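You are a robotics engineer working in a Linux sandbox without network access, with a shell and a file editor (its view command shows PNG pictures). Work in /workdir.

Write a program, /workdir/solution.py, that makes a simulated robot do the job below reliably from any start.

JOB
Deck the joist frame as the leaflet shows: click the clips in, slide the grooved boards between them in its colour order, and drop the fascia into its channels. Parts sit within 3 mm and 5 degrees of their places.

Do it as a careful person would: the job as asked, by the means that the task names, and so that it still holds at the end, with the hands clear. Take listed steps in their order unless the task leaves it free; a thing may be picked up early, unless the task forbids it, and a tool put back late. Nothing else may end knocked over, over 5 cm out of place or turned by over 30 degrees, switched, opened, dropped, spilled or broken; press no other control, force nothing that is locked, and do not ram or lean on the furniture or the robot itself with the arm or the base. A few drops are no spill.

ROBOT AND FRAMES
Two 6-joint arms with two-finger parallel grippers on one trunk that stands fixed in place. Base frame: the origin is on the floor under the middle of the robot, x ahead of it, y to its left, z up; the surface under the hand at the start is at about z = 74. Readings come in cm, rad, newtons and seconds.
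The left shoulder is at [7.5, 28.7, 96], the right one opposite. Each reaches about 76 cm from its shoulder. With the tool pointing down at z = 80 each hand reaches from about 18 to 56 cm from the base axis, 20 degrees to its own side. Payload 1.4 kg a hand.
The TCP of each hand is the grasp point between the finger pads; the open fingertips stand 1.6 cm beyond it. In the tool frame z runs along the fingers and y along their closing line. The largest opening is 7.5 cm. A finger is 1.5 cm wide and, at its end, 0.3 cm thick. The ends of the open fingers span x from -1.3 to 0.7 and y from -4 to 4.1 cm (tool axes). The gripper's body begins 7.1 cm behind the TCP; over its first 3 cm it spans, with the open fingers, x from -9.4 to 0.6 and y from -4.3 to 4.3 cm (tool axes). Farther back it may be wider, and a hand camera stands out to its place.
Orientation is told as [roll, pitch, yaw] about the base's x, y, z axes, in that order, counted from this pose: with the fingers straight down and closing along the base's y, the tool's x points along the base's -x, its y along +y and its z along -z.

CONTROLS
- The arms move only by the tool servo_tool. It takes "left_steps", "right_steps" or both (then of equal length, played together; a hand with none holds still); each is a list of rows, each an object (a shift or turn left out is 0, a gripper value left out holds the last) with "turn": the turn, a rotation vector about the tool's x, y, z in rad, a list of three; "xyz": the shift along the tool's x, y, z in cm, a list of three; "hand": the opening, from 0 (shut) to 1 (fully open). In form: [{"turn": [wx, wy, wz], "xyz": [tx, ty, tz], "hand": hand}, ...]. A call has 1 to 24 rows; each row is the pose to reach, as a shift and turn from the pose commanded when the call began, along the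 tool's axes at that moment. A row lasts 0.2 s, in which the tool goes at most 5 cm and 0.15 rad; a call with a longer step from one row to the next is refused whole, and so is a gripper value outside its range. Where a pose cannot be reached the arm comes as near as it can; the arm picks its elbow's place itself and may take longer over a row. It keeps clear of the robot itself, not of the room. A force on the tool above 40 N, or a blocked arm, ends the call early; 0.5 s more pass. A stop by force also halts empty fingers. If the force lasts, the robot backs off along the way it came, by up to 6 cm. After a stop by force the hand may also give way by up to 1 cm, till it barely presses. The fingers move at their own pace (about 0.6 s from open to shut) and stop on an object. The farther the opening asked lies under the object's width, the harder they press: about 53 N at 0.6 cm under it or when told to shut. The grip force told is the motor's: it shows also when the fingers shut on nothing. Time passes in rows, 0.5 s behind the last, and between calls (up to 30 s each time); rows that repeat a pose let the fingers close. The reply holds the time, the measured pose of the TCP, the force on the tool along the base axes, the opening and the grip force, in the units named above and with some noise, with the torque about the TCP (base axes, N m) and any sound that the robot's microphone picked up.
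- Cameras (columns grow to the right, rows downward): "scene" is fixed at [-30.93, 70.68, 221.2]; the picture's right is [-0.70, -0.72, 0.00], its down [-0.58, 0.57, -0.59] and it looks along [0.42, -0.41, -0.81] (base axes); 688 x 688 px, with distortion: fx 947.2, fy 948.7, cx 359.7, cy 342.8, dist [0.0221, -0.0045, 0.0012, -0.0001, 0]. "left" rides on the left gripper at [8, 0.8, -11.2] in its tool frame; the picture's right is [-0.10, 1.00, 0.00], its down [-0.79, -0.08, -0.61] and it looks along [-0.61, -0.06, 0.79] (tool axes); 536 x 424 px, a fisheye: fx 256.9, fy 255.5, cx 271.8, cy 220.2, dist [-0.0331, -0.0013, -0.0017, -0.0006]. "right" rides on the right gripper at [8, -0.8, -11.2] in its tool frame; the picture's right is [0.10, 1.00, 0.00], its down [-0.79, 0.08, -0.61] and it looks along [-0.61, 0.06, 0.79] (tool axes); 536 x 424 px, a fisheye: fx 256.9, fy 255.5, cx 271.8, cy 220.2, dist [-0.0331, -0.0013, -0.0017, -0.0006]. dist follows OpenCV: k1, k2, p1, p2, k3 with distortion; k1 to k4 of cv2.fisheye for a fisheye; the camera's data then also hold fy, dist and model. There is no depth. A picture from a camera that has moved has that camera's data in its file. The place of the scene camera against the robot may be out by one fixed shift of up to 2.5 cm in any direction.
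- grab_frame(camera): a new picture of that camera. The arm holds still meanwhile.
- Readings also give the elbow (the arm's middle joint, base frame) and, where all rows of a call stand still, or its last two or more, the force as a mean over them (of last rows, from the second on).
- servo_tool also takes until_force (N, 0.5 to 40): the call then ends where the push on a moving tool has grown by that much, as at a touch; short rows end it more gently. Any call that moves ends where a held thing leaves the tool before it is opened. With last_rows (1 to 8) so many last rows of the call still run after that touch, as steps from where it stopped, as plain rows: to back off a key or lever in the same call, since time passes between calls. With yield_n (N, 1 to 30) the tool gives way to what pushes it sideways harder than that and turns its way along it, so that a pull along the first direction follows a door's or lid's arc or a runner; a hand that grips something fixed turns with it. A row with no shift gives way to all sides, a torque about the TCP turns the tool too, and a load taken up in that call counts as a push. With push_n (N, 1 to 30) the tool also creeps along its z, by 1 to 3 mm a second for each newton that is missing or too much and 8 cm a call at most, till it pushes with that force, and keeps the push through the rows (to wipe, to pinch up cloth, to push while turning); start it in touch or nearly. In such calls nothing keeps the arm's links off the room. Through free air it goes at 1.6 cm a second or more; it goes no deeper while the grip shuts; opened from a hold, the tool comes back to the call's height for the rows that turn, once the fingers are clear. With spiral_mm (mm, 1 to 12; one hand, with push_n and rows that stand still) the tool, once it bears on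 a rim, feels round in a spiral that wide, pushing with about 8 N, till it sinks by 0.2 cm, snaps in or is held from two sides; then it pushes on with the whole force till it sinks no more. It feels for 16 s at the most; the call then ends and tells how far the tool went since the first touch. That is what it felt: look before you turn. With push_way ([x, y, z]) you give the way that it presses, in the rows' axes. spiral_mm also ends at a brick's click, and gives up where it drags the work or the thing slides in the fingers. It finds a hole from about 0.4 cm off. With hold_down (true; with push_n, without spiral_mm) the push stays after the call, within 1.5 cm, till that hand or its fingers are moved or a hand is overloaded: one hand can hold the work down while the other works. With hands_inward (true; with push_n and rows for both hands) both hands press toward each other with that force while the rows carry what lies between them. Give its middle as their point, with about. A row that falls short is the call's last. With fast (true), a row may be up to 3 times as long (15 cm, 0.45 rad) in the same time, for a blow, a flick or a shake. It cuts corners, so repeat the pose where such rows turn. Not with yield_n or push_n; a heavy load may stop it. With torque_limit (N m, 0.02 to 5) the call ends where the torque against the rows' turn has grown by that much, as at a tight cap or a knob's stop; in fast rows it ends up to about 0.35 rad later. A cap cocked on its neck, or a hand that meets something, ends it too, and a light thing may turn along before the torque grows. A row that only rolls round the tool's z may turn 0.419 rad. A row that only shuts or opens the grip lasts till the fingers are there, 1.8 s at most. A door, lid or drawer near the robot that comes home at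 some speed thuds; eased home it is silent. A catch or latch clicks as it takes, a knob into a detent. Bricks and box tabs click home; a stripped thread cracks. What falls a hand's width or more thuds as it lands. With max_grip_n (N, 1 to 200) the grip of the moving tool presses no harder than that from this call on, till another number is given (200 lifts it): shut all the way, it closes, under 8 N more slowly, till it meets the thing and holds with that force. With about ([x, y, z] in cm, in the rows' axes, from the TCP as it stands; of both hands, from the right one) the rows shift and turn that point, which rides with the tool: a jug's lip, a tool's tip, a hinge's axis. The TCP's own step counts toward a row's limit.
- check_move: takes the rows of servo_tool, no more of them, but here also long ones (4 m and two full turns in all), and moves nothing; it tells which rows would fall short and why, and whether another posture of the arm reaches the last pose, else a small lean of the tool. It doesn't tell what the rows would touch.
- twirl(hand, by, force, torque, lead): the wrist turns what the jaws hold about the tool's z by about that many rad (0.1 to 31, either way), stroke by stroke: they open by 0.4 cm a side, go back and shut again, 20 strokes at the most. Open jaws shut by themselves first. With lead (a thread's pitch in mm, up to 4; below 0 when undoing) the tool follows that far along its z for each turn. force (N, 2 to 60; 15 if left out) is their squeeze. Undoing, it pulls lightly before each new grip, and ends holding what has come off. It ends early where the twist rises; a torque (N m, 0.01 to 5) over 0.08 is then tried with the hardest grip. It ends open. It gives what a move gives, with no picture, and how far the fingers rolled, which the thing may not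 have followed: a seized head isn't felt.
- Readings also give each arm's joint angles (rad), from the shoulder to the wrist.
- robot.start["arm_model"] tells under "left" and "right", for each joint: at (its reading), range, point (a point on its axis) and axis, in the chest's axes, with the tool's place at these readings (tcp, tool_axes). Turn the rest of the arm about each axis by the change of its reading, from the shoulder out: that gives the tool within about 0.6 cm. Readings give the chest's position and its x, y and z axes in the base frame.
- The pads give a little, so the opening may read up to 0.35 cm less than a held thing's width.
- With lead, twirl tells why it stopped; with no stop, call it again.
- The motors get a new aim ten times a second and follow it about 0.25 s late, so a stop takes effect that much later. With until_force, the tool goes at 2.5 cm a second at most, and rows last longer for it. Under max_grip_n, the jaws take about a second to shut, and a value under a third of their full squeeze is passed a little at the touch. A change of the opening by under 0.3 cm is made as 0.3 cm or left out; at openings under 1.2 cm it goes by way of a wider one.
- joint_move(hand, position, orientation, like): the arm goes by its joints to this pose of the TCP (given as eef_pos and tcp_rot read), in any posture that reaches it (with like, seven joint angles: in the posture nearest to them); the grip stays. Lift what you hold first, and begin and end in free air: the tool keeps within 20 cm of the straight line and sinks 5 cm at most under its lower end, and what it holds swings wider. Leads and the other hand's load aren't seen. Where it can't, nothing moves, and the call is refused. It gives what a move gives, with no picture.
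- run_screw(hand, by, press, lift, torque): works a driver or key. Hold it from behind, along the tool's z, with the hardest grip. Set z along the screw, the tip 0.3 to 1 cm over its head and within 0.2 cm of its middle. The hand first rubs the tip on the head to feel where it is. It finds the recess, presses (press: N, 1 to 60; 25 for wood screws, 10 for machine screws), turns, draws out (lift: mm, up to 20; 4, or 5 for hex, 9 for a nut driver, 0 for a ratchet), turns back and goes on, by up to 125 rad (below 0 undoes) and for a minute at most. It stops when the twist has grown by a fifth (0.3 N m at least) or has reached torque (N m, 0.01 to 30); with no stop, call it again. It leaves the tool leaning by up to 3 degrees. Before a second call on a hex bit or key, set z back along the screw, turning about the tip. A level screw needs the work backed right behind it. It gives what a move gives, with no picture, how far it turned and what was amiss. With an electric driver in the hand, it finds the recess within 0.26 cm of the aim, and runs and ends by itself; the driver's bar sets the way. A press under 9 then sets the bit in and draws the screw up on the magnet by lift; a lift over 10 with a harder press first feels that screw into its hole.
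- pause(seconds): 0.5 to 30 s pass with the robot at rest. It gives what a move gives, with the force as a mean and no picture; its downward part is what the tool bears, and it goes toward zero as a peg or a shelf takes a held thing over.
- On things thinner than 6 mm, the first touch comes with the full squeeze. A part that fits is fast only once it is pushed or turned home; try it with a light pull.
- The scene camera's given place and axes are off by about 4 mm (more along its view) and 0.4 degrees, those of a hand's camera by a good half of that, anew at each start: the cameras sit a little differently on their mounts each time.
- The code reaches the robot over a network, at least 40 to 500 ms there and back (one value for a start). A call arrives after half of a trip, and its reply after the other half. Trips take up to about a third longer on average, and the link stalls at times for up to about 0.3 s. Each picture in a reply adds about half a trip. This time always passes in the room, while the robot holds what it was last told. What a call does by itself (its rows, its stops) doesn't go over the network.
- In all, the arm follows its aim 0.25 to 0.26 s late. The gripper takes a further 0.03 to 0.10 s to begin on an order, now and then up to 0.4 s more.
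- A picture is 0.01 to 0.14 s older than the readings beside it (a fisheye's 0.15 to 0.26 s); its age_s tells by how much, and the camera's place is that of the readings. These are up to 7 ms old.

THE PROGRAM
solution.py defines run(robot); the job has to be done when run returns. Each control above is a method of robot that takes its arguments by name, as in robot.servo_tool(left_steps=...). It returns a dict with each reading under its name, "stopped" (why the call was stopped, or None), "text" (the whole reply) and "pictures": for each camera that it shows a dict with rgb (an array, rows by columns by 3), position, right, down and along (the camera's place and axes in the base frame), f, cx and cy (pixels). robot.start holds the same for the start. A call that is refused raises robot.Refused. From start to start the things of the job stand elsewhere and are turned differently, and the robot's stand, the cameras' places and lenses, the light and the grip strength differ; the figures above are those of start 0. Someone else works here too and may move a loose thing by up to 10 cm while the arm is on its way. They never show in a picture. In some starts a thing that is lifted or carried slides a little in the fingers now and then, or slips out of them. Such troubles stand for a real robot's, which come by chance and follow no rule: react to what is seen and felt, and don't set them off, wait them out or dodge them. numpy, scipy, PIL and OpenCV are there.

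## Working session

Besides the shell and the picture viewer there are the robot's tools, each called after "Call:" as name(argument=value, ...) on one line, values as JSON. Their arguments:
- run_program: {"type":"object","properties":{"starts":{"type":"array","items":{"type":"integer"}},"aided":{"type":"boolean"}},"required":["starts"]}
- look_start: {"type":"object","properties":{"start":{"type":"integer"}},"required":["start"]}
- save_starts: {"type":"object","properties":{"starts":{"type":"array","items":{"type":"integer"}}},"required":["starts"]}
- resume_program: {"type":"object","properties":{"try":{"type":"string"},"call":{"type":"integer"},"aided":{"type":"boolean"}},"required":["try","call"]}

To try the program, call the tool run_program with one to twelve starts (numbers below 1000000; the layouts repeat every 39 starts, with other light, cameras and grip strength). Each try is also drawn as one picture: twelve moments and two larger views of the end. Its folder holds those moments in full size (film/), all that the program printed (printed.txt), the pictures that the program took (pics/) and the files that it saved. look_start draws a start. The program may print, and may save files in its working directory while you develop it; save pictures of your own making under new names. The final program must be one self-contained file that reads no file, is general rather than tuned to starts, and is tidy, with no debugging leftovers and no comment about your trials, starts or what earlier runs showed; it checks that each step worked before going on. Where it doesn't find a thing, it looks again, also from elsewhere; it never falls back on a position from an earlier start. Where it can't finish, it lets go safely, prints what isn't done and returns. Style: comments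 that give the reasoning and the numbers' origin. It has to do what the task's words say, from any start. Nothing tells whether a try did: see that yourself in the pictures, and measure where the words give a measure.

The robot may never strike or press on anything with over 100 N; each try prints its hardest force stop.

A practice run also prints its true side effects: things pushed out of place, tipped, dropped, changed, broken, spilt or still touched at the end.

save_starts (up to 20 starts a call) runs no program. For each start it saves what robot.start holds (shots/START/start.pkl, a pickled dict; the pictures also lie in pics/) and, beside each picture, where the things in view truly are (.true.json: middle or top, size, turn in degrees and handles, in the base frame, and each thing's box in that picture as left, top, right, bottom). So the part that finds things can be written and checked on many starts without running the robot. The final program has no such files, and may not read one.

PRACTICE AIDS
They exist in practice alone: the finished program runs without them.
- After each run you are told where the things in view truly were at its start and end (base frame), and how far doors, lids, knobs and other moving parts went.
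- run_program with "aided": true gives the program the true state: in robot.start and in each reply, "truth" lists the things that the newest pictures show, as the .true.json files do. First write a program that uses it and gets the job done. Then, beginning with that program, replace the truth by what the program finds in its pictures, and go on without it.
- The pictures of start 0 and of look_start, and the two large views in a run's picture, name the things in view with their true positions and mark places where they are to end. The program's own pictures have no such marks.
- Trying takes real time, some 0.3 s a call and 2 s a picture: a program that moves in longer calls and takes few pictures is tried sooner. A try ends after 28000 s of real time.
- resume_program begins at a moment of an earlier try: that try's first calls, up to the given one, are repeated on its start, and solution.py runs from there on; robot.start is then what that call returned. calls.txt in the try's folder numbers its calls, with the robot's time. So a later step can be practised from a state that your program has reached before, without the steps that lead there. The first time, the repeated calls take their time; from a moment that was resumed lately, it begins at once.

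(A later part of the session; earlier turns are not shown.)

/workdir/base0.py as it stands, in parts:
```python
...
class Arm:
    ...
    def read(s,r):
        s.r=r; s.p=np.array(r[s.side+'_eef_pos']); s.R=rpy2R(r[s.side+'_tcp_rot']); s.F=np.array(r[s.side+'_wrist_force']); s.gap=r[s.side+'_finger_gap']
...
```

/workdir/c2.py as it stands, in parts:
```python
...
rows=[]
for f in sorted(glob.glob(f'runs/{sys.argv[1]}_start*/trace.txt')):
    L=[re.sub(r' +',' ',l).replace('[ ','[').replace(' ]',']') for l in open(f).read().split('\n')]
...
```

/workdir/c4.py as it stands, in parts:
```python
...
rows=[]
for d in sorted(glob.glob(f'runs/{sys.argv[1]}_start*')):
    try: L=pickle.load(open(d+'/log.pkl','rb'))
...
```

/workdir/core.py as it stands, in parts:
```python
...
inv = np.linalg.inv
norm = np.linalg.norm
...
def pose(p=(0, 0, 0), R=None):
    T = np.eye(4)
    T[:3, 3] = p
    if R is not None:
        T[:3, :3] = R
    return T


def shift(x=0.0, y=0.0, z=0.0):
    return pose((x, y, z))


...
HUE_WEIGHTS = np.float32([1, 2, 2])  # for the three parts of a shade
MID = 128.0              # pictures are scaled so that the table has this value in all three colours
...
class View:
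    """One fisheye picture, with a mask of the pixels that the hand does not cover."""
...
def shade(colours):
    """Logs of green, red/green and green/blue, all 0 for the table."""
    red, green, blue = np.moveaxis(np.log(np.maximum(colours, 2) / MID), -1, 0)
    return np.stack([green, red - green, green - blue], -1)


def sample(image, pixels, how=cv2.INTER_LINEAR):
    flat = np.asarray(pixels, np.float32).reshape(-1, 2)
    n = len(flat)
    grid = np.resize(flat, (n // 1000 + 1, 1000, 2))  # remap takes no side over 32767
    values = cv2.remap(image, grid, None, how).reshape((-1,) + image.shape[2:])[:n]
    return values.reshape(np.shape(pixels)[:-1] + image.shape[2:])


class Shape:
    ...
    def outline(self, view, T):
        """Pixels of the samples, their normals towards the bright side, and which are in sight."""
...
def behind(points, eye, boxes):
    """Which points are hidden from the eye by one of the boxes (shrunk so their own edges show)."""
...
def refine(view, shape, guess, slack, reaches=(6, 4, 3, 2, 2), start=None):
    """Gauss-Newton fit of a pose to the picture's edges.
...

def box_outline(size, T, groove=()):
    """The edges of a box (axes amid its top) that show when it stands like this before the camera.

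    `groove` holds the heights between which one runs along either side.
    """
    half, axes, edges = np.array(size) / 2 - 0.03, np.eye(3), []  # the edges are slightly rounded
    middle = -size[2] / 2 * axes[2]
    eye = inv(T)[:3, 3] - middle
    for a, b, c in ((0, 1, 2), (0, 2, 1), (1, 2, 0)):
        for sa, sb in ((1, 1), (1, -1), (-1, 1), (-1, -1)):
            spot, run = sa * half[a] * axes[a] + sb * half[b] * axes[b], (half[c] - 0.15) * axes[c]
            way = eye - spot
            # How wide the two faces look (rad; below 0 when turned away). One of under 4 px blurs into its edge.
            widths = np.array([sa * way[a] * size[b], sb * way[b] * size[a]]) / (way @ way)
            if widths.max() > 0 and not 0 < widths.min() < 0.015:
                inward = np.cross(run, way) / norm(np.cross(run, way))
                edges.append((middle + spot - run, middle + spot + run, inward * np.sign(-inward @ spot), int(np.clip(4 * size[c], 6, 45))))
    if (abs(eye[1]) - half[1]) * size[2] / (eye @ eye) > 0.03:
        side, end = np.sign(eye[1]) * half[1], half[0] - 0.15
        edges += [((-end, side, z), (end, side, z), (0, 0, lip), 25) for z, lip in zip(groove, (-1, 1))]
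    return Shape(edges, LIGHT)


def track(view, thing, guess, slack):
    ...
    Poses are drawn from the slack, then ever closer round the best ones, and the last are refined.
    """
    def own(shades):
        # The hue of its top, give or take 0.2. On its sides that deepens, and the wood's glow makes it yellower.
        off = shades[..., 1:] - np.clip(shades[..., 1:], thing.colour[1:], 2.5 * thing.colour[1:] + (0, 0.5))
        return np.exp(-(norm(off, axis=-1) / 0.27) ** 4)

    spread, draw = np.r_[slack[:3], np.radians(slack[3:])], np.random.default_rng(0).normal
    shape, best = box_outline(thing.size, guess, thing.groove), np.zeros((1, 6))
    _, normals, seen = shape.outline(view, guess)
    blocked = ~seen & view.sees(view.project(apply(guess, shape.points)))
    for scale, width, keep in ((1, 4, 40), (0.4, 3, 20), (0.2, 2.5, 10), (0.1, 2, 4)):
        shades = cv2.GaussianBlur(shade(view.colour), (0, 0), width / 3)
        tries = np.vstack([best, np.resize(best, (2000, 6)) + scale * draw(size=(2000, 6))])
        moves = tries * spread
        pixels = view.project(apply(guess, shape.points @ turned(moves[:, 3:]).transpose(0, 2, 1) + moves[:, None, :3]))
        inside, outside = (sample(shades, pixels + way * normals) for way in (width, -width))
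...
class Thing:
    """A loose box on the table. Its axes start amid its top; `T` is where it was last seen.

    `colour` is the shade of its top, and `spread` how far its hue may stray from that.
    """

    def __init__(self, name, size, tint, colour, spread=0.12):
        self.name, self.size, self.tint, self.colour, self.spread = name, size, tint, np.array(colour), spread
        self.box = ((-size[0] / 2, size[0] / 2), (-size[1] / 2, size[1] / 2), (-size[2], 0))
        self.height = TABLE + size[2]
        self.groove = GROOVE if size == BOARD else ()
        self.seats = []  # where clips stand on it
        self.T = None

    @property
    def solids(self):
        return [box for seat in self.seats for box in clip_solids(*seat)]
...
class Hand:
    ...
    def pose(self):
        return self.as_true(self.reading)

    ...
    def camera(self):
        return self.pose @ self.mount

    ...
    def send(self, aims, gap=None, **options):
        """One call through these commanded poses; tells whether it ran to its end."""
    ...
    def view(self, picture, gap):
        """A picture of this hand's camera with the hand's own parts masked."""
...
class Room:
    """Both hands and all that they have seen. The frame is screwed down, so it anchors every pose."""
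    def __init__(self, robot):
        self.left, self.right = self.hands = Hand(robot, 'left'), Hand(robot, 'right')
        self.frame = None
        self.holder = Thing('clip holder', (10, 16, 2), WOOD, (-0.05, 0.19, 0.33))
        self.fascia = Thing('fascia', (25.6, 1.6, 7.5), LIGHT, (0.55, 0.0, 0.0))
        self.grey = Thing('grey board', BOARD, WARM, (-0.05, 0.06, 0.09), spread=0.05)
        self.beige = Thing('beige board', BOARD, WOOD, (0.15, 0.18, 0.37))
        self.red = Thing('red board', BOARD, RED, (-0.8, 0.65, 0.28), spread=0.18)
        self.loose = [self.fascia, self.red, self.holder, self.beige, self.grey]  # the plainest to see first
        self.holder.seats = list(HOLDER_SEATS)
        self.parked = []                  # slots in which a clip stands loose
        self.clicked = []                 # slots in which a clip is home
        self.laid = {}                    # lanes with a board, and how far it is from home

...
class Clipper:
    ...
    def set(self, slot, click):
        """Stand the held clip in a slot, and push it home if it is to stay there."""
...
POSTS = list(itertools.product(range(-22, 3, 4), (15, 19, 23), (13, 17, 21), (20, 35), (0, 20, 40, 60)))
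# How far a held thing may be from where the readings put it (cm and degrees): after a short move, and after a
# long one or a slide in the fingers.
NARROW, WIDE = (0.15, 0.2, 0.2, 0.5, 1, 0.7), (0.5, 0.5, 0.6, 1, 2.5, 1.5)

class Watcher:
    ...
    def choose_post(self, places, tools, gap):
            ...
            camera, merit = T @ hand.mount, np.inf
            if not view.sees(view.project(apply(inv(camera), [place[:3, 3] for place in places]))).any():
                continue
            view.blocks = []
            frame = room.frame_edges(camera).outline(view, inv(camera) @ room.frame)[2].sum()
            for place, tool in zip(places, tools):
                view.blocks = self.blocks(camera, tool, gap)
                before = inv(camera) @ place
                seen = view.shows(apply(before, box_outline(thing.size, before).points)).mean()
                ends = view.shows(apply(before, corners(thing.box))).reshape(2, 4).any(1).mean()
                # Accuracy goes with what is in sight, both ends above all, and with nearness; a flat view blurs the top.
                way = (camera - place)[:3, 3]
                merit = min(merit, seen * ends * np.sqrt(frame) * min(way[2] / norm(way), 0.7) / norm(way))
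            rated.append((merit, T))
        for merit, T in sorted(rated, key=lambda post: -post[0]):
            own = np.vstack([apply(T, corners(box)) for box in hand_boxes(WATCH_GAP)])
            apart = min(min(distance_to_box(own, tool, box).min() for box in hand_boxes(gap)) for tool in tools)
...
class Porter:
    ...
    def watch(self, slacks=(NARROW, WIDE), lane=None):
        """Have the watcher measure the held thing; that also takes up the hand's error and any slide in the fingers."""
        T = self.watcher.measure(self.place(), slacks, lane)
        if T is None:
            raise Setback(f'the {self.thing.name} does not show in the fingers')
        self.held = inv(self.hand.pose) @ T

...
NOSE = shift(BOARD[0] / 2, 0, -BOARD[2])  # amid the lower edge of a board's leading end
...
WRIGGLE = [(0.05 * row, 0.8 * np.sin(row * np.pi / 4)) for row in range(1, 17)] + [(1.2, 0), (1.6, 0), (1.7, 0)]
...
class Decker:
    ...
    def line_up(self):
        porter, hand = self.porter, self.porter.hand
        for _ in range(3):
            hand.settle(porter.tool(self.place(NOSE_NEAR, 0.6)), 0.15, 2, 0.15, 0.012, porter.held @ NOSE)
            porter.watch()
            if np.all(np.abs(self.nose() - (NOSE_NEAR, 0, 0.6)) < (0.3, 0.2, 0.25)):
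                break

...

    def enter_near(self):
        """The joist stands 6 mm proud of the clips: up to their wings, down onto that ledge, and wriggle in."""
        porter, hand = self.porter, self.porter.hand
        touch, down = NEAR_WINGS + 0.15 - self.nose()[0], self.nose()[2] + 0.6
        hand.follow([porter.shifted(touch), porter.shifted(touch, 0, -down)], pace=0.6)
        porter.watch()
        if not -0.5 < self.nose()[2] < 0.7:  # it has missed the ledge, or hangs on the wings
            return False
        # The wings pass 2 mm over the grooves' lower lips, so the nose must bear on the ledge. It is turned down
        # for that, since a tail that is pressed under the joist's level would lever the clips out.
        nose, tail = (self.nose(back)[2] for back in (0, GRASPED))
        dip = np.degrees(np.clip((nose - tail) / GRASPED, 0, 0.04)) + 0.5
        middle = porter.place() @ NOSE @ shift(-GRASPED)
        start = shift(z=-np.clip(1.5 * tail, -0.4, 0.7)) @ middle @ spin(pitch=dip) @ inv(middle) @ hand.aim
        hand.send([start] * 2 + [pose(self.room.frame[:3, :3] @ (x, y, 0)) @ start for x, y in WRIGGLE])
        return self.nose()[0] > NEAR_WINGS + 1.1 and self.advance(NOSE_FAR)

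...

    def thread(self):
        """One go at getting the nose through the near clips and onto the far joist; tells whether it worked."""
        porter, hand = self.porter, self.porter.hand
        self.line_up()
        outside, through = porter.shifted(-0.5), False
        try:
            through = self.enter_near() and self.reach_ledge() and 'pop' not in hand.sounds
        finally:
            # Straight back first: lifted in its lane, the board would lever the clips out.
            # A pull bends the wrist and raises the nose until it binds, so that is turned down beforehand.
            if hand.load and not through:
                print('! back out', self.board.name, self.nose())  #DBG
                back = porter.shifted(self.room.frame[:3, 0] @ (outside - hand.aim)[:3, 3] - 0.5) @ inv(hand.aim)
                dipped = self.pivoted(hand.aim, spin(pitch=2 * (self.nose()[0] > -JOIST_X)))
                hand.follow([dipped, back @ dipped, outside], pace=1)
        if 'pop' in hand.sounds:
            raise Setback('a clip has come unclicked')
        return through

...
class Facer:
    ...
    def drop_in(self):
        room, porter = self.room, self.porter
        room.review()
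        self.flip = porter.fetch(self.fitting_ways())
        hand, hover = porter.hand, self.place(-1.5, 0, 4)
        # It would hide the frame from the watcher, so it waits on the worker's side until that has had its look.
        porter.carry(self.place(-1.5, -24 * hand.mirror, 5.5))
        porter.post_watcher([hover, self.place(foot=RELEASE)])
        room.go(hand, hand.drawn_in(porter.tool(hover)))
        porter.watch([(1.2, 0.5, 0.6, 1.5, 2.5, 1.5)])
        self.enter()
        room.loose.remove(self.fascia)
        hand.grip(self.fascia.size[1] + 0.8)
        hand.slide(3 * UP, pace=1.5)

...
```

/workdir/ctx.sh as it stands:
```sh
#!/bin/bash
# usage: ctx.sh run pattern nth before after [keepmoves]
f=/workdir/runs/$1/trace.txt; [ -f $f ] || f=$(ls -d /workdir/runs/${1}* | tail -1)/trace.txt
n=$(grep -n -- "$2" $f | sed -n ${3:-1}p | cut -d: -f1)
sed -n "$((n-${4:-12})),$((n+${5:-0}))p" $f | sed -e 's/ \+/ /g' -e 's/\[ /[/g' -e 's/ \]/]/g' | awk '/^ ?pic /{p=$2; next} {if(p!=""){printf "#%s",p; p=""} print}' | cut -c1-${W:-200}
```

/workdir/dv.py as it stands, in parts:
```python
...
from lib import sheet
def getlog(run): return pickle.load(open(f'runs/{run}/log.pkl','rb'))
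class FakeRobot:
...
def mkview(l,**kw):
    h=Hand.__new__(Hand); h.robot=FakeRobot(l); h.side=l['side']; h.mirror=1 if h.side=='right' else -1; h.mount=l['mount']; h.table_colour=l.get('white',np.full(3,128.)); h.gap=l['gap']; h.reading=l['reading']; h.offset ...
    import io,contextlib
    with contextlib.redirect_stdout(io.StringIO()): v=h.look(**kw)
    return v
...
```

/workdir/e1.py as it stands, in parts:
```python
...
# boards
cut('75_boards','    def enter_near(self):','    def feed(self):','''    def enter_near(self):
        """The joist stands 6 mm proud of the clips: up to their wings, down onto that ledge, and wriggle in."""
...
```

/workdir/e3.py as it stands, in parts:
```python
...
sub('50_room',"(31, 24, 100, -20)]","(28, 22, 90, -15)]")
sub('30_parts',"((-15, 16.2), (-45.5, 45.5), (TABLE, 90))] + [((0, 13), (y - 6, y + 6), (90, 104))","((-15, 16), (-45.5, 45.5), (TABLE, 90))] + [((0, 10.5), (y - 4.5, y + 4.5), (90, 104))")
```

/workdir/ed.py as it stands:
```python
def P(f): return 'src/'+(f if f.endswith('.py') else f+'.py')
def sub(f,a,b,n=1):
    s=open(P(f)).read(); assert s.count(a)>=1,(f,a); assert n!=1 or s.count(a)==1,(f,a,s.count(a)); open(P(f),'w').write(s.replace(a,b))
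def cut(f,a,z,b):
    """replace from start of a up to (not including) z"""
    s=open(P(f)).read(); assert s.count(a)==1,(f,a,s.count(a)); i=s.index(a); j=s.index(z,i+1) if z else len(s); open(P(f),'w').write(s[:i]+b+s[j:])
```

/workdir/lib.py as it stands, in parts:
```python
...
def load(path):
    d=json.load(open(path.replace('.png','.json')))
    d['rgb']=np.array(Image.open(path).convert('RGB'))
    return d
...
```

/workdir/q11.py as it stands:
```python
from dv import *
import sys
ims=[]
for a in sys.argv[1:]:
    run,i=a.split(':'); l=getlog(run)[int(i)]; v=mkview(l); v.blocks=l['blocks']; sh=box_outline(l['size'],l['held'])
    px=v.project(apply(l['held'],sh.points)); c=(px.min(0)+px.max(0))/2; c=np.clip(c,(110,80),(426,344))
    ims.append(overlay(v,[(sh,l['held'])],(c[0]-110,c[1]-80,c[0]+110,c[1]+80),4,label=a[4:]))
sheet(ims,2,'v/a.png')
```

View /workdir/v/a.png

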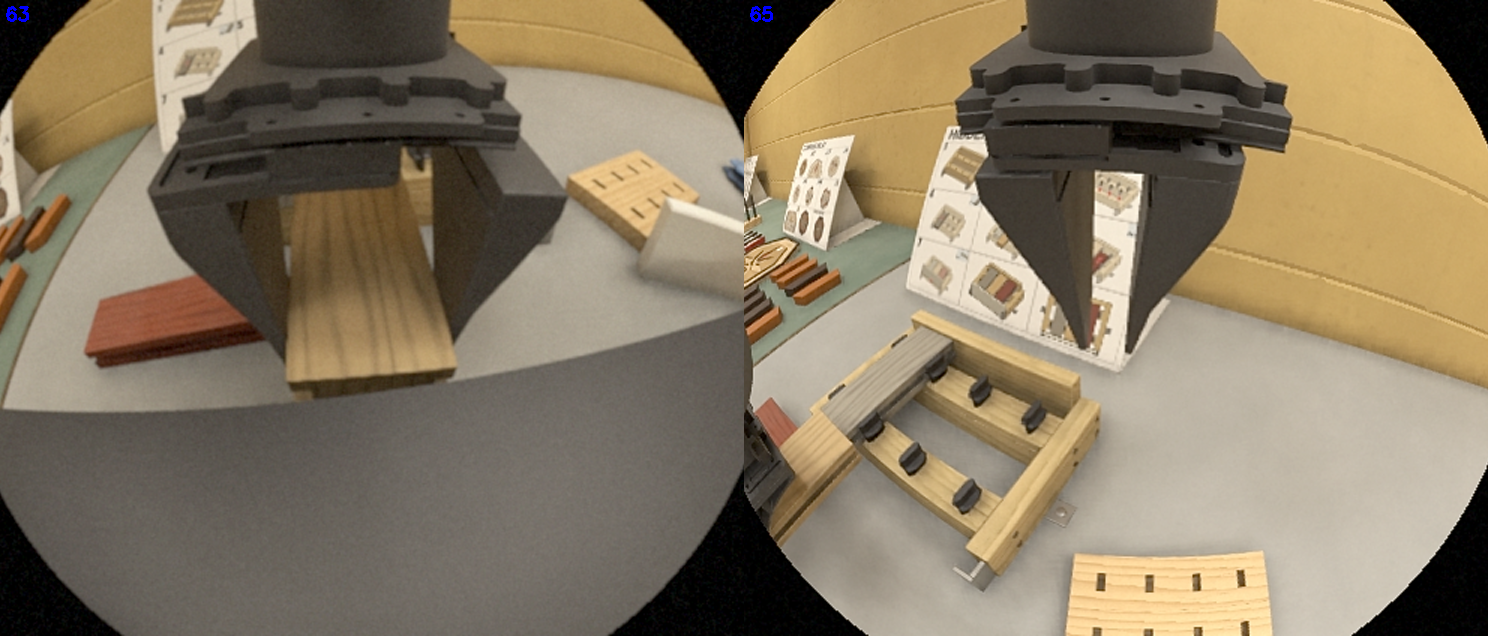

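```bash
cd /workdir && cat > c5.py <<'E'
# the watch just before the near wriggle: bias vs outcome
from dv import *
import sys,glob,re
rows=[]
for d in sorted(glob.glob(f'runs/{sys.argv[1]}_start*')):
    try: L=pickle.load(open(d+'/log.pkl','rb'))
    except Exception: continue
    S=[re.sub(r' +',' ',l).replace('[ ','[').replace(' ]',']') for l in open(d+'/trace.txt').read().split('\n')]
    for k,s in enumerate(S):
        if ' n=21 ' in s and 'gap 5.' in s and S[k-1].startswith(' nose'):
            pic=[x for x in S[k-8:k] if x.startswith(' pic')]
            if not pic: continue
            i=int(pic[-1].split()[1]); l=L[i]
            nxt=[x for x in S[k+1:k+6] if x.startswith(' nose')][0]
            ok=float(nxt[7:].split()[0])>-5.2
            F=l['frame']; true=np.array([round((F[0,3]-43.25)/5)*5+43.23,round(F[1,3]/5)*5,79])
            t=[t for t in l['truth'] if t['name'].startswith(l['name'].split()[0])]
            if not t: continue
            c=np.array(t[0]['centre'])-true
            w=inv(F)@l['camera']@l['held']; e=(w@shift(z=-1.25))[:3,3]-c; eye=(inv(F)@l['camera'])[:3,3]
            ray=(w[:3,3]-eye)/norm(w[:3,3]-eye); lane=dict(grey=6.4,beige=0,red=-6.4)[l['name'].split()[0]]
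            nose=(w@NOSE)[:3,3]-(0,lane,0)
            rows.append(dict(run=d[5:],i=i,name=l['name'][:3],ok=ok,e=e,along=e@ray,nose=nose,ty=nose[1]-e[1],side=l['side'],ray=ray,c=c))
pickle.dump(rows,open('c5.pkl','wb'))
for k in ('gre','bei','red'):
    R=[r for r in rows if r['name']==k]; a=np.array([r['e'] for r in R]); al=np.array([r['along'] for r in R])
    print(k,len(R),'ok',np.mean([r['ok'] for r in R]).round(2),'err',a.mean(0),a.std(0),'along',al.mean().round(2),al.std().round(2))
for lo,hi in ((0,.1),(.1,.2),(.2,.3),(.3,.4),(.4,.5),(.5,.7),(.7,2)):
    R=[r for r in rows if lo<=abs(r['ty'])<hi]; print(lo,hi,len(R),sum(r['ok'] for r in R))
for r in rows:
    if not r['ok'] and abs(r['ty'])<.3: print(r['run'],r['i'],r['name'],r['nose'],r['e'],round(r['ty'],2))
E
python c5.py '03[6789]'
```

```text
gre 50 ok 0.76 err [ 0.07 -0.01  0.05] [0.07 0.2  0.18] along -0.04 0.26
bei 48 ok 0.77 err [0.04 0.01 0.01] [0.08 0.12 0.14] along 0.0 0.18
red 67 ok 0.54 err [ 0.17  0.2  -0.34] [0.07 0.29 0.15] along 0.47 0.2
0 0.1 15 15
0.1 0.2 37 35
0.2 0.3 40 33
0.3 0.4 22 13
0.4 0.5 19 8
0.5 0.7 25 6
0.7 2 7 1
036_start52 90 red [-6.2  -0.04 -0.24] [ 0.12  0.2  -0.34] -0.24
036_start64 101 red [-6.17 -0.14 -0.11] [ 0.15  0.13 -0.13] -0.28
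036_start64 104 red [-6.03 -0.01  1.3 ] [ 0.07  0.19 -0.13] -0.19
037_start58 95 bei [-6.3  -0.27  0.09] [0.03 0.   0.12] -0.28
037_start66 91 gre [-6.12 -0.05  0.07] [0.2  0.19 0.11] -0.24
037_start70 86 bei [-6.34  0.15  0.3 ] [-0.06 -0.09  0.14] 0.24
037_start74 129 red [-6.02  0.02 -0.09] [ 0.1   0.25 -0.3 ] -0.23
039_start78 82 gre [-6.15 -0.08  0.03] [ 0.17  0.1  -0.18] -0.17
039_start89 130 red [-6.18  0.06 -0.23] [ 0.14  0.34 -0.31] -0.28
```

```bash
cd /workdir && cat > c6.py <<'E'
from dv import *
import core,sys,collections
rows=pickle.load(open('c5.pkl','rb'))
class R:
    start=pickle.load(open('shots/4/start.pkl','rb'))
room=Room(R); th=dict(gre=room.grey,bei=room.beige,red=room.red)
seen=set(); data=[]
cur=None
for r in rows:
    if (r['run'],r['name']) in seen: continue
    seen.add((r['run'],r['name']))
    if cur!=r['run']: L=getlog('0'+r['run'][1:] if False else r['run']); cur=r['run']
    data.append((r,L[r['i']]))
pickle.dump(data,open('c6.pkl','wb')); print(len(data))
E
python c6.py; cat > c7.py <<'E'
from dv import *
import core,sys,collections
data=pickle.load(open('c6.pkl','rb'))
class R:
    start=pickle.load(open('shots/4/start.pkl','rb'))
room=Room(R); th=dict(gre=room.grey,bei=room.beige,red=room.red)
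def polish(view,thing,T,slack,gamma,size=None):
    lin=View.__new__(View); lin.__dict__.update(view.__dict__)
    lin.colour=cv2.GaussianBlur(MID*(view.rgb/np.float32(view.white))**np.float32(gamma),(0,0),0.7).astype(np.float32)
    def own(shades):
        off = shades[..., 1:] - np.clip(shades[..., 1:], thing.colour[1:], 2.5 * thing.colour[1:] + (0, 0.5))
        return np.exp(-(norm(off, axis=-1) / 0.27) ** 4)
    for reaches in ((3,2),(2,2),(2,2),(2,2)):
        shape = box_outline(thing.size, T, thing.groove)
        pixels, normals, _ = shape.outline(view, T)
        inside, outside = (sample(view.colour, pixels + way * normals) for way in (2.5, -2.5))
        distinct = (norm((shade(inside) - shade(outside)) * HUE_WEIGHTS, axis=1) > 0.05) & (own(shade(inside)) > 0.3)
        inside, outside = (sample(lin.colour, pixels + way * normals) for way in (2.5, -2.5))
        change = inside - outside
        change = 3 * change - 2 * change.mean(1, keepdims=True)
        shape.tints = distinct[:, None] * change / (norm(change, axis=1, keepdims=True) + 1e-9)
        fit = refine(lin, shape, T, slack, reaches, T)
        T = fit.T
    return fit
out=collections.defaultdict(list)
for r,l in data:
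    v=mkview(l); v.blocks=l['blocks']; v.white=l['white']
    for g in (1,1.5,2.2):
        f=polish(v,th[r['name']],l['held'],WIDE,g)
        w=inv(l['frame'])@l['camera']@f.T; e=(w@shift(z=-1.25))[:3,3]-r['c']
        out[r['name'],g].append((*e,e@r['ray'],f.share))
for k,a in sorted(out.items()): a=np.array(a); print(k,len(a),a.mean(0),a.std(0))
E
python c7.py
```

```text
109
('bei', 1) 37 [ 0.04  0.06 -0.03  0.06  0.91] [0.08 0.1  0.12 0.16 0.04]
('bei', 1.5) 37 [ 0.07  0.08 -0.06  0.11  0.91] [0.08 0.1  0.12 0.16 0.04]
('bei', 2.2) 37 [ 0.11  0.14 -0.13  0.2   0.9 ] [0.09 0.13 0.14 0.18 0.05]
('gre', 1) 37 [ 0.09  0.06 -0.03  0.07  0.9 ] [0.07 0.17 0.15 0.22 0.04]
('gre', 1.5) 37 [ 0.06 -0.    0.04 -0.03  0.9 ] [0.08 0.2  0.19 0.27 0.04]
('gre', 2.2) 37 [ 0.03 -0.1   0.14 -0.16  0.88] [0.09 0.26 0.23 0.34 0.04]
('red', 1) 35 [ 0.18  0.25 -0.33  0.45  0.92] [0.07 0.24 0.18 0.24 0.04]
('red', 1.5) 35 [ 0.11  0.09 -0.12  0.16  0.91] [0.06 0.14 0.16 0.19 0.04]
('red', 2.2) 35 [ 0.03 -0.1   0.13 -0.18  0.9 ] [0.06 0.14 0.15 0.18 0.05]
```

```bash
cd /workdir && python - <<'E'
s=open('c7.py').read()
s=s.replace("shape = box_outline(thing.size, T, thing.groove)","shape = box_outline(thing.size, T, thing.groove); shape.points=shape.points+size*shape.bright*(np.abs(shape.bright[:,2])<1)[:,None]*outer(shape,thing,T)[:,None]")
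s=s.replace("def polish","""def outer(shape,thing,T):
    eye=inv(T)[:3,3]; p=shape.points-0.1*shape.bright; p=p+(p-eye)*3
    return ~behind(p,eye,[thing.box])
def polish""")
s=s.replace("for g in (1,1.5,2.2):","for g in (0,0.03,0.05):").replace("WIDE,g)","WIDE,1,g)").replace("for r,l in data:","for r,l in [d for d in data if d[0]['name']=='red']:")
open('c8.py','w').write(s)
s=open('c7.py').read()
s=s.replace("shape = box_outline(thing.size, T, thing.groove)","shape = box_outline(np.array(thing.size)-2*size, T@shift(z=-size), thing.groove); shape.points=shape.points-(0,0,size)")
s=s.replace("for g in (1,1.5,2.2):","for g in (0.02,0.03,0.04):").replace("WIDE,g)","WIDE,1,g)").replace("for r,l in data:","for r,l in [d for d in data if d[0]['name']=='red']:")
open('c9.py','w').write(s)
E
python c8.py; python c9.py
```

```text
('red', 0) 35 [ 0.18  0.25 -0.33  0.45  0.92] [0.07 0.24 0.18 0.24 0.04]
('red', 0.03) 35 [ 0.09  0.03 -0.04  0.06  0.92] [0.06 0.15 0.18 0.23 0.04]
('red', 0.05) 35 [ 0.03 -0.12  0.15 -0.22  0.91] [0.07 0.17 0.17 0.21 0.04]
('red', 0.02) 35 [ 0.1   0.06 -0.07  0.09  0.92] [0.06 0.15 0.18 0.23 0.04]
('red', 0.03) 35 [ 0.05 -0.05  0.07 -0.1   0.91] [0.07 0.15 0.18 0.22 0.04]
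('red', 0.04) 35 [ 0.01 -0.15  0.2  -0.29  0.91] [0.07 0.19 0.17 0.21 0.04]
```

```bash
cd /workdir && python - <<'E'
from ed import *
sub('20_vision','''def box_outline(size, T, groove=()):
    """The edges of a box (axes amid its top) that show when it stands like this before the camera.

    `groove` holds the heights between which one runs along either side.
    """
    half, axes, edges = np.array(size) / 2 - 0.03, np.eye(3), []  # the edges are slightly rounded
''','''def box_outline(thing, T):
    """The edges of a box-shaped thing that show when it stands like this before the camera."""
    size, groove = thing.size, thing.groove
    half, axes, edges = np.array(size) / 2 - thing.inset, np.eye(3), []
''')
sub('20_vision','box_outline(thing.size, guess, thing.groove)','box_outline(thing, guess)')
sub('20_vision','box_outline(thing.size, T, thing.groove)','box_outline(thing, T)')
sub('65_watch','box_outline(thing.size, before)','box_outline(thing, before)')
sub('30_parts','''    `colour` is the shade of its top, and `spread` how far its hue may stray from that.
    """

    def __init__(self, name, size, tint, colour, spread=0.12):
        self.name, self.size, self.tint, self.colour, self.spread = name, size, tint, np.array(colour), spread
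''','''    `colour` is the shade of its top, and `spread` how far its hue may stray from that. Its edges show `inset`
    inside their places: they are slightly rounded, and blur eats into a dark thing.
    """

    def __init__(self, name, size, tint, colour, spread=0.12, inset=0.03):
        self.name, self.size, self.tint, self.colour = name, size, tint, np.array(colour)
        self.spread, self.inset = spread, inset
''')
sub('50_room',"spread=0.18)","spread=0.18, inset=0.055)")
sub('75_boards','''    def enter_near(self):
        """The joist stands 6 mm proud of the clips: up to their wings, down onto that ledge, and wriggle in."""''','''    def enter_near(self, aim_off):
        """The joist stands 6 mm proud of the clips: up to their wings, down onto that ledge, and wriggle in."""''')
sub('75_boards','''        hand.send([start] * 2 + [pose(self.room.frame[:3, :3] @ (x, y, 0)) @ start for x, y in WRIGGLE])''','''        aside = aim_off - self.nose()[1]
        hand.send([start] * 2 + [pose(self.room.frame[:3, :3] @ (x, y + aside, 0)) @ start for x, y in WRIGGLE])''')
sub('75_boards','def thread(self):','def thread(self, aim_off):')
sub('75_boards','self.enter_near() and','self.enter_near(aim_off) and')
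sub('75_boards','''        porter.watch()
        if not any(self.thread() for _ in range(7)):''','''        porter.watch([FIRST])
        # The watcher may be 3 mm out along its line of sight, and is so each time; after a miss, aim off by that.
        if not any(self.thread(aim_off) for aim_off in (0, 0.35, -0.35, 0, 0.6, -0.6, 0)):''')
sub('65_watch','''# How far a held thing may be from where the readings put it (cm and degrees): after a short move, and after a
# long one or a slide in the fingers.
NARROW, WIDE = (0.15, 0.2, 0.2, 0.5, 1, 0.7), (0.5, 0.5, 0.6, 1, 2.5, 1.5)''','''# How far a held thing may be from where the readings put it (cm and degrees): after a short move, after a
# long one or a slide in the fingers, and when it has just been brought from elsewhere.
NARROW, WIDE, FIRST = (0.15, 0.2, 0.2, 0.5, 1, 0.7), (0.5, 0.5, 0.6, 1, 2.5, 1.5), (1.0, 1.0, 0.6, 1.5, 2.5, 1.5)''')
sub('80_fascia','porter.watch([(1.2, 0.5, 0.6, 1.5, 2.5, 1.5)])','porter.watch([FIRST])')
E
sed -i "s/sh=box_outline(l\['size'\],l\['held'\])/sh=box_outline(Thing('',l['size'],LIGHT,(0,0,0)),l['held'])/" q11.py
W=190 ./ctx.sh 039_start70 'FETCH fascia' 1 0 130 | grep -v "^#.*clip\| watch" | cut -c1-200 | sed -n 12,70p
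```

```text
 l t=699.5 n=3 at [28.53 -14.56 84.45] lag [0.18 0.1 -0.35] F [0.5 -2.4 -0.5] gap 2.95/0 
 l t=700.6 n=2 at [28.66 -14.71 84.82] lag [0.35 -0.16 0.26] F [0.7 -2.9 -0.3] gap 2.95/0 
#117 frame 0.98/44 offset [1.7 1.66 -0.4] twist [4.81 2.68 0.11]
 fascia 0.83/147 moved [1.6 -0. -0.01] [0.13 2.56 -0.05]
 at [28.41 -14.31 81.5] [0. 0. -60.4] twist [4.81 2.68 0.11]
 l t=702.6 n=5 at [28.48 -14.42 81.56] lag [0.34 -0.13 0.62] F [-0.1 -1.1 1.2] gap 2.95/0 
 l t=703.6 n=2 at [28.43 -14.33 80.83] lag [0.27 -0.01 0.26] F [-1.3 3.4 -0.3] gap 2.95/0 
 grasp off [-0.13 0.01 -0.37] [-0.2 0.22 -0.23]
 l t=705.1 n=3 at [28.48 -14.32 80.86] lag [0.32 0. 0.29] F [-1.2 2. -0.9] gap 1.56/58 
 l t=706.5 n=4 at [28.23 -13.76 82.24] lag [0.07 0.56 -1.33] F [0. -1.1 -1.8] gap 1.56/59 
 l t=711.6 n=22 at [32.42 33.6 91.19] lag [0.02 -0.09 -0.14] F [-0.4 0.2 -2.2] gap 1.56/58 
POST 0.210 apart 4.4 [-14. -15. 21.] lean 35 yaw 0
 r t=719.5 n=16 at [29.06 -5.42 99.68] lag [-0.26 -0.14 -0.32] F [-0.4 -0.7 -0.2] gap 1.54/0 
#118 frame 0.98/172 offset [0.07 -0.51 -0.32] twist [-0.27 1.11 1.62]
 l t=722.6 n=11 at [32.4 9.99 89.59] lag [-0.01 0.3 -0.24] F [-0.1 0.5 -1.5] gap 1.56/58 
 l t=724.6 n=4 at [34.46 10.36 87.75] lag [-0.06 0.32 -0.18] F [-1.4 0.3 -2.] gap 1.56/58 
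 l t=725.6 n=2 at [34.52 10.23 87.68] lag [-0.04 0.21 -0.18] F [-1.5 0. -3.1] gap 1.56/58 
 fascia [-9.94 -0.32 2.02] [-0.28 0.04 -0.25] miss [-0.2 -0.32 0.06 -0.09 -0.32 -0.06]
 l t=727.5 n=2 at [34.73 10.45 87.67] lag [0.03 0.14 -0.18] F [-1.1 0.1 -1.1] gap 1.56/58 
 l t=728.5 n=2 at [34.71 10.48 87.67] lag [0.09 0.09 -0.18] F [-0.1 1. -1.7] gap 1.56/58 
 fascia [-9.75 -0.07 2.04] [-0.06 -0.13 0.13] miss [0.08 -0.07 0.01 0.02 -0.07 -0.01]
 l t=731.2 n=6 at [34.61 10.57 86.49] lag [-0.06 0.11 -0.02] F [1.8 -1.1 -2.1] gap 1.56/58 
 l t=733.6 n=5 at [34.75 10.35 85.38] lag [-0.07 -0.12 0.05] F [2.6 -0.5 -1.3] gap 1.56/58 
 fascia [-9.62 -0.13 -0.32] [-0.17 -0.04 0.13] miss [0.11 -0.13 0.22 0.05 -0.13 0.15]
 l t=739.9 n=24 at [35.36 11.14 84.23] lag [-0.18 0.54 0.68] F [-1.8 -0.9 5.2] gap 1.56/59 
 l t=741.7 n=6 at [35.28 10.94 83.62] lag [-0.06 0.34 1.07] F [-1.3 -1.5 6.8] gap 1.56/58 
 fascia [-9.22 0.79 -1.84] [3.5 0.14 -0.] miss [0.18 0.81 0.08 0.18 0.77 1.64]
 l t=745.2 n=10 at [34.94 11.03 86.83] lag [0.1 0.43 -0.56] F [0.3 0.5 -2.3] gap 1.56/58 
 l t=747.0 n=2 at [34.55 10.2 87.77] lag [-0.04 0.06 -0.28] F [0.3 0.4 -2.6] gap 1.56/58 
 l t=748.1 n=2 at [34.74 10.55 87.68] lag [0.02 0.04 -0.09] F [-0.4 0.2 -1.5] gap 1.56/58 
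 fascia [-9.76 -0.17 2.06] [-0.42 -0.26 0.24] miss [0.1 -0.17 0.09 -0.01 -0.18 -0.09]
 l t=750.8 n=6 at [34.83 10.81 86.41] lag [0.05 0.13 0.] F [-0.3 -0.3 -0.4] gap 1.56/58 
 l t=753.2 n=5 at [34.76 10.84 85.37] lag [0.02 0.24 0.] F [0.4 -0.5 -1.4] gap 1.56/58 
 fascia [-9.75 0.14 -0.24] [-0.27 -0.02 0.44] miss [0.05 0.14 0.32 -0.15 0.14 0.19]
 l t=759.5 n=24 at [35.36 10.91 84.25] lag [-0.23 0.44 0.74] F [-3.8 0.1 4.4] gap 1.56/58 
 l t=761.3 n=6 at [35.31 10.67 83.57] lag [-0.08 0.2 1.06] F [-1.1 -1. 5.7] gap 1.56/58 
 fascia [-9.24 0.41 -1.85] [3.85 0.27 0.03] miss [0.16 0.44 -0.01 0.15 0.38 1.71]
 l t=764.8 n=10 at [34.9 10.88 86.73] lag [0.01 0.41 -0.63] F [0. -0.3 -2.2] gap 1.56/58 
 l t=766.7 n=2 at [34.69 10.59 87.68] lag [-0.07 0.34 -0.4] F [1.7 -1.8 -2.1] gap 1.56/58 
 l t=767.7 n=2 at [34.71 10.51 87.67] lag [-0.13 0.18 -0.17] F [2.9 -1. -1.4] gap 1.56/58 
 fascia [-9.79 -0.21 1.99] [-0.54 -0.03 -0.24] miss [-0.05 -0.21 0.12 0.06 -0.21 -0.12]
 l t=770.4 n=6 at [34.94 10.68 86.56] lag [0. 0.15 0.01] F [0.3 -1.2 -0.5] gap 1.56/58 
 l t=772.9 n=5 at [34.87 10.87 85.25] lag [0.01 0.19 -0.08] F [-0.7 -1. -0.5] gap 1.56/58 
 fascia [-9.63 0.04 -0.41] [-0.42 -0.03 -0.15] miss [0.04 0.04 0.18 0.11 0.04 -0.01]
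 l t=779.1 n=24 at [35.4 10.95 84.38] lag [-0.19 0.31 0.74] F [-2.1 0.1 5.7] gap 1.56/58 
 l t=781.0 n=6 at [35.35 10.72 83.66] lag [-0.04 0.08 1.02] F [-1.6 -1.7 6.1] gap 1.56/58 
 fascia [-9.23 0.31 -1.79] [3.62 0.24 0.13] miss [0.2 0.33 0.1 0.14 0.28 1.72]
 l t=784.4 n=10 at [34.77 11.04 86.73] lag [-0.12 0.4 -0.7] F [0.1 0.6 -3.] gap 1.56/58 
 l t=786.2 n=2 at [34.81 10.64 87.82] lag [-0.1 0.24 -0.31] F [0.2 0.2 -2.] gap 1.56/58 
 l t=787.3 n=2 at [34.82 10.75 87.61] lag [-0.06 0.18 -0.13] F [0.3 0. -0.1] gap 1.56/58 
 fascia [-9.7 -0.13 1.91] [-0.16 -0.35 -0.06] miss [0.08 -0.13 0.04 0.11 -0.13 -0.04]
 l t=789.7 n=5 at [34.99 10.87 86.49] lag [0.1 0.18 -0.04] F [0.3 -0.8 -0.1] gap 1.56/58 
 l t=792.2 n=5 at [34.73 10.94 85.28] lag [0.02 0.24 -0.1] F [-0.5 -0.1 -0.4] gap 1.56/58 
 fascia [-9.78 0.05 -0.39] [-0.44 0.05 -0.08] miss [-0.1 0.05 0.21 -0.07 0.05 0.01]
 l t=798.5 n=24 at [35.42 11. 84.4] lag [-0.17 0.36 0.73] F [-1. -0.4 5.3] gap 1.56/58 
 l t=800.3 n=6 at [35.34 10.71 83.59] lag [-0.05 0.07 0.92] F [-1.6 -0.7 5.] gap 1.56/58 
```

```bash
cd /workdir && grep -n "FETCH fascia\|RELOC\|DETOUR\|OUT" runs/039_start70/trace.txt; W=190 ./ctx.sh 039_start70 'FETCH fascia' 2 0 20 | cut -c1-170;  W=220 ./ctx.sh 039_start85 'does not reach that far' 1 12 6; cat c2.py | head -30
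```

```text
471:RELOCATE fascia right 3 0.9470250615659319 [-15.  -24.    2.5] [  0.   0. 120.]
817:FETCH fascia left 3 (0.0, 180) (0.0, 180)
999:FETCH fascia left 3 (np.float64(0.10917917697776502), 0) (0.0, 0)
1043:FETCH fascia left 3 (np.float64(0.09642145946172576), 0) (0.0, 180)
FETCH fascia left 3 (np.float64(0.10917917697776502), 0) (0.0, 0)
 r t=852.5 n=9 at [28.18 -45.05 102.22] lag [0.18 -0.05 0.22] F [0. 1.5 -0.4] gap 7.5/0 
 l t=856.5 n=17 at [29.06 -14.76 87.63] lag [0.4 0.08 0.43] F [-1.7 2.3 0.3] gap 2.9/0 
#148 frame 0.99/72 offset [1.61 1.79 -0.93] twist [4.65 0.47 -0.1]
 fascia 0.79/121 moved [-1.31 1.51 0.05] [-0.11 0.27 -0.16]
 at [29.88 -13.94 81.5] [0. 0. -60.28] twist [4.65 0.47 -0.1]
 l t=858.7 n=5 at [29.67 -14.22 84.22] lag [0.11 -0.05 0.45] F [-3.3 6.3 -0.1] gap 2.9/0 
 l t=859.9 n=2 at [30. -14.1 83.91] lag [0.14 -0.06 0.15] F [-0.2 -0.2 -0.3] gap 2.9/0 
#149 frame 1.00/50 offset [1.45 1.67 -0.31] twist [3.89 2.21 -0.12]
 fascia 0.76/131 moved [-1.77 -0.09 0.77] [-0.3 -0.38 0.36]
 at [29.8 -13.99 81.5] [0. 0. -59.92] twist [3.89 2.21 -0.12]
 l t=861.9 n=5 at [30.03 -14.18 81.39] lag [0.29 -0.11 0.34] F [-0.3 -0.4 1.1] gap 2.9/0 
 grasp off [0.11 0.1 0.19] [-0.35 -0.12 -0.24]
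 l t=863.3 n=3 at [30.02 -14.21 81.34] lag [0.28 -0.14 0.29] F [-0.3 -0.6 -0.5] gap 1.56/58 
 l t=864.7 n=4 at [29.77 -13.83 82.79] lag [0.03 0.24 -1.26] F [-0.6 1.7 -2.8] gap 1.56/58 
 l t=869.0 n=18 at [31.12 10.06 91.5] lag [0.03 -0.03 -0.39] F [2.3 -1.9 -2.] gap 1.56/58 
 l t=873.0 n=17 at [32.32 34.1 91.72] lag [-0.09 0.1 -0.17] F [-1.3 0. -1.9] gap 1.56/59 
POST 0.158 apart 4.2 [-14. -23. 21.] lean 20 yaw 0
 r t=880.2 n=14 at [29.07 -13.39 99.62] lag [-0.25 -0.1 -0.38] F [-0.2 -0.7 -0.4] gap 1.45/0 
 at [50.69 -20.45 76.] [0. 0. -5.49] twist [2.79 -3.39 1.18]
 r t=182.4 n=3 at [51.63 -26.18 79.23] lag [0.21 -0.49 0.26] F [0.4 -0.8 0.7] gap 1.76/0 
 r t=184.2 n=2 at [51.48 -26.21 78.97] lag [0.24 -0.45 0.24] F [2.4 0.7 -0.9] gap 1.77/0 
 grasp off [-0.31 0.05 1.49] [179.68 50.38 179.93]
 r t=185.7 n=3 at [51.63 -26.15 79.04] lag [0.39 -0.39 0.31] F [-0.7 -0.4 -0.2] gap 0.55/60 
 held [1.71 0. 2.71] [180. -50.86 180.] tip [-0.16 0. 1.56] [180. 50.86 180.]
 r t=187.7 n=6 at [51.13 -26.16 81.21] lag [-0.11 -0.4 -0.52] F [1.2 -0.8 -1.9] gap 0.55/60 
 r t=192.0 n=18 at [56.66 5.4 86.56] lag [0.18 -0.5 0.02] F [0. 0.1 -0.5] gap 0.55/60 
#29 clip 0.95/43 moved [0.15 -0.01 0.02] [0.23 -3.02 0.46]
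 frame 0.89/185 offset [-0.69 -0.14 0.48] twist [3.99 -0.67 2.]
 clip at [-0.83 -1.26 3.91] [1. -0.66 1.15]
Setback: the right arm does not reach that far.
! 174.7 192.0 the right arm does not reach that far
 r t=194.6 n=7 at [47.45 6.25 86.38] lag [0.15 -0.23 -0.19] F [-0.6 -2.2 -0.5] gap 0.55/60 
#30 clip 0.98/46 moved [0.07 0.01 -0.] [-0.09 -0.6 0.32]
 frame 0.92/273 offset [-0.85 0.26 0.32] twist [4.17 -0.09 1.75]
 clip at [0.03 0.17 4.14] [-0.21 -0.23 0.28]
import re,sys,glob
import numpy as np
rows=[]
for f in sorted(glob.glob(f'runs/{sys.argv[1]}_start*/trace.txt')):
    L=[re.sub(r' +',' ',l).replace('[ ','[').replace(' ]',']') for l in open(f).read().split('\n')]
    hop=''
    for i,l in enumerate(L[:-3]):
        if l.startswith('HOP'): hop=l[l.index(')) ')+3:] if ')) ' in l else l; k=0
        if l.startswith(' clip at') and L[i+1].startswith((' l t',' r t')) and L[i+2].startswith(' clip at'):
            rim=L[i+3].startswith('! rim')
            a=np.array(re.findall(r'-?[\d.]+',l[8:]),float); b=np.array(re.findall(r'-?[\d.]+',L[i+2][8:]),float)
            rows.append((f[14:16],hop,k,rim,a,b,re.search(r'at \[[^\]]*\]',L[i+1]).group(0))); k+=1
import collections
print(len(rows),sum(r[3] for r in rows))
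for r in rows:
    if r[0] in sys.argv[2:] and (r[3] or r[2]): print(r[0],r[1],r[2],'RIM' if r[3] else 'in ',r[4],'->',r[5][:3],r[6])
for side in ('left','right'):
  for rim in (False,True):
    R=[r for r in rows if side in r[1] and r[3]==rim and r[2]==0]
    print(side,rim,len(R),np.mean([r[4] for r in R],0).round(2),np.mean([r[5]-r[4] for r in R],0).round(2),np.std([r[5]-r[4] for r in R],0).round(2)[:2])
print()
for name,sel in (('lean<=25',lambda r:int(r[1].split()[1])<=25),('lean30',lambda r:int(r[1].split()[1])==30),('lean>=35',lambda r:int(r[1].split()[1])>=35)):
    R=[r for r in rows if sel(r)]
    for ax,other,lab in ((0,1,'x'),(1,0,'y')):
        out=[]
        for lo in np.arange(-0.25,0.4,0.05):
            Q=[r for r in R if lo<=r[5][ax]<lo+0.05 and (abs(r[5][1])<0.12 if ax==0 else 0.05<r[5][0]<0.25)]
            out.append(f'{lo:.2f}:{sum(not r[3] for r in Q)}/{len(Q)}' if Q else '')
        print(name,lab,' '.join(o for o in out if o))
print()
```

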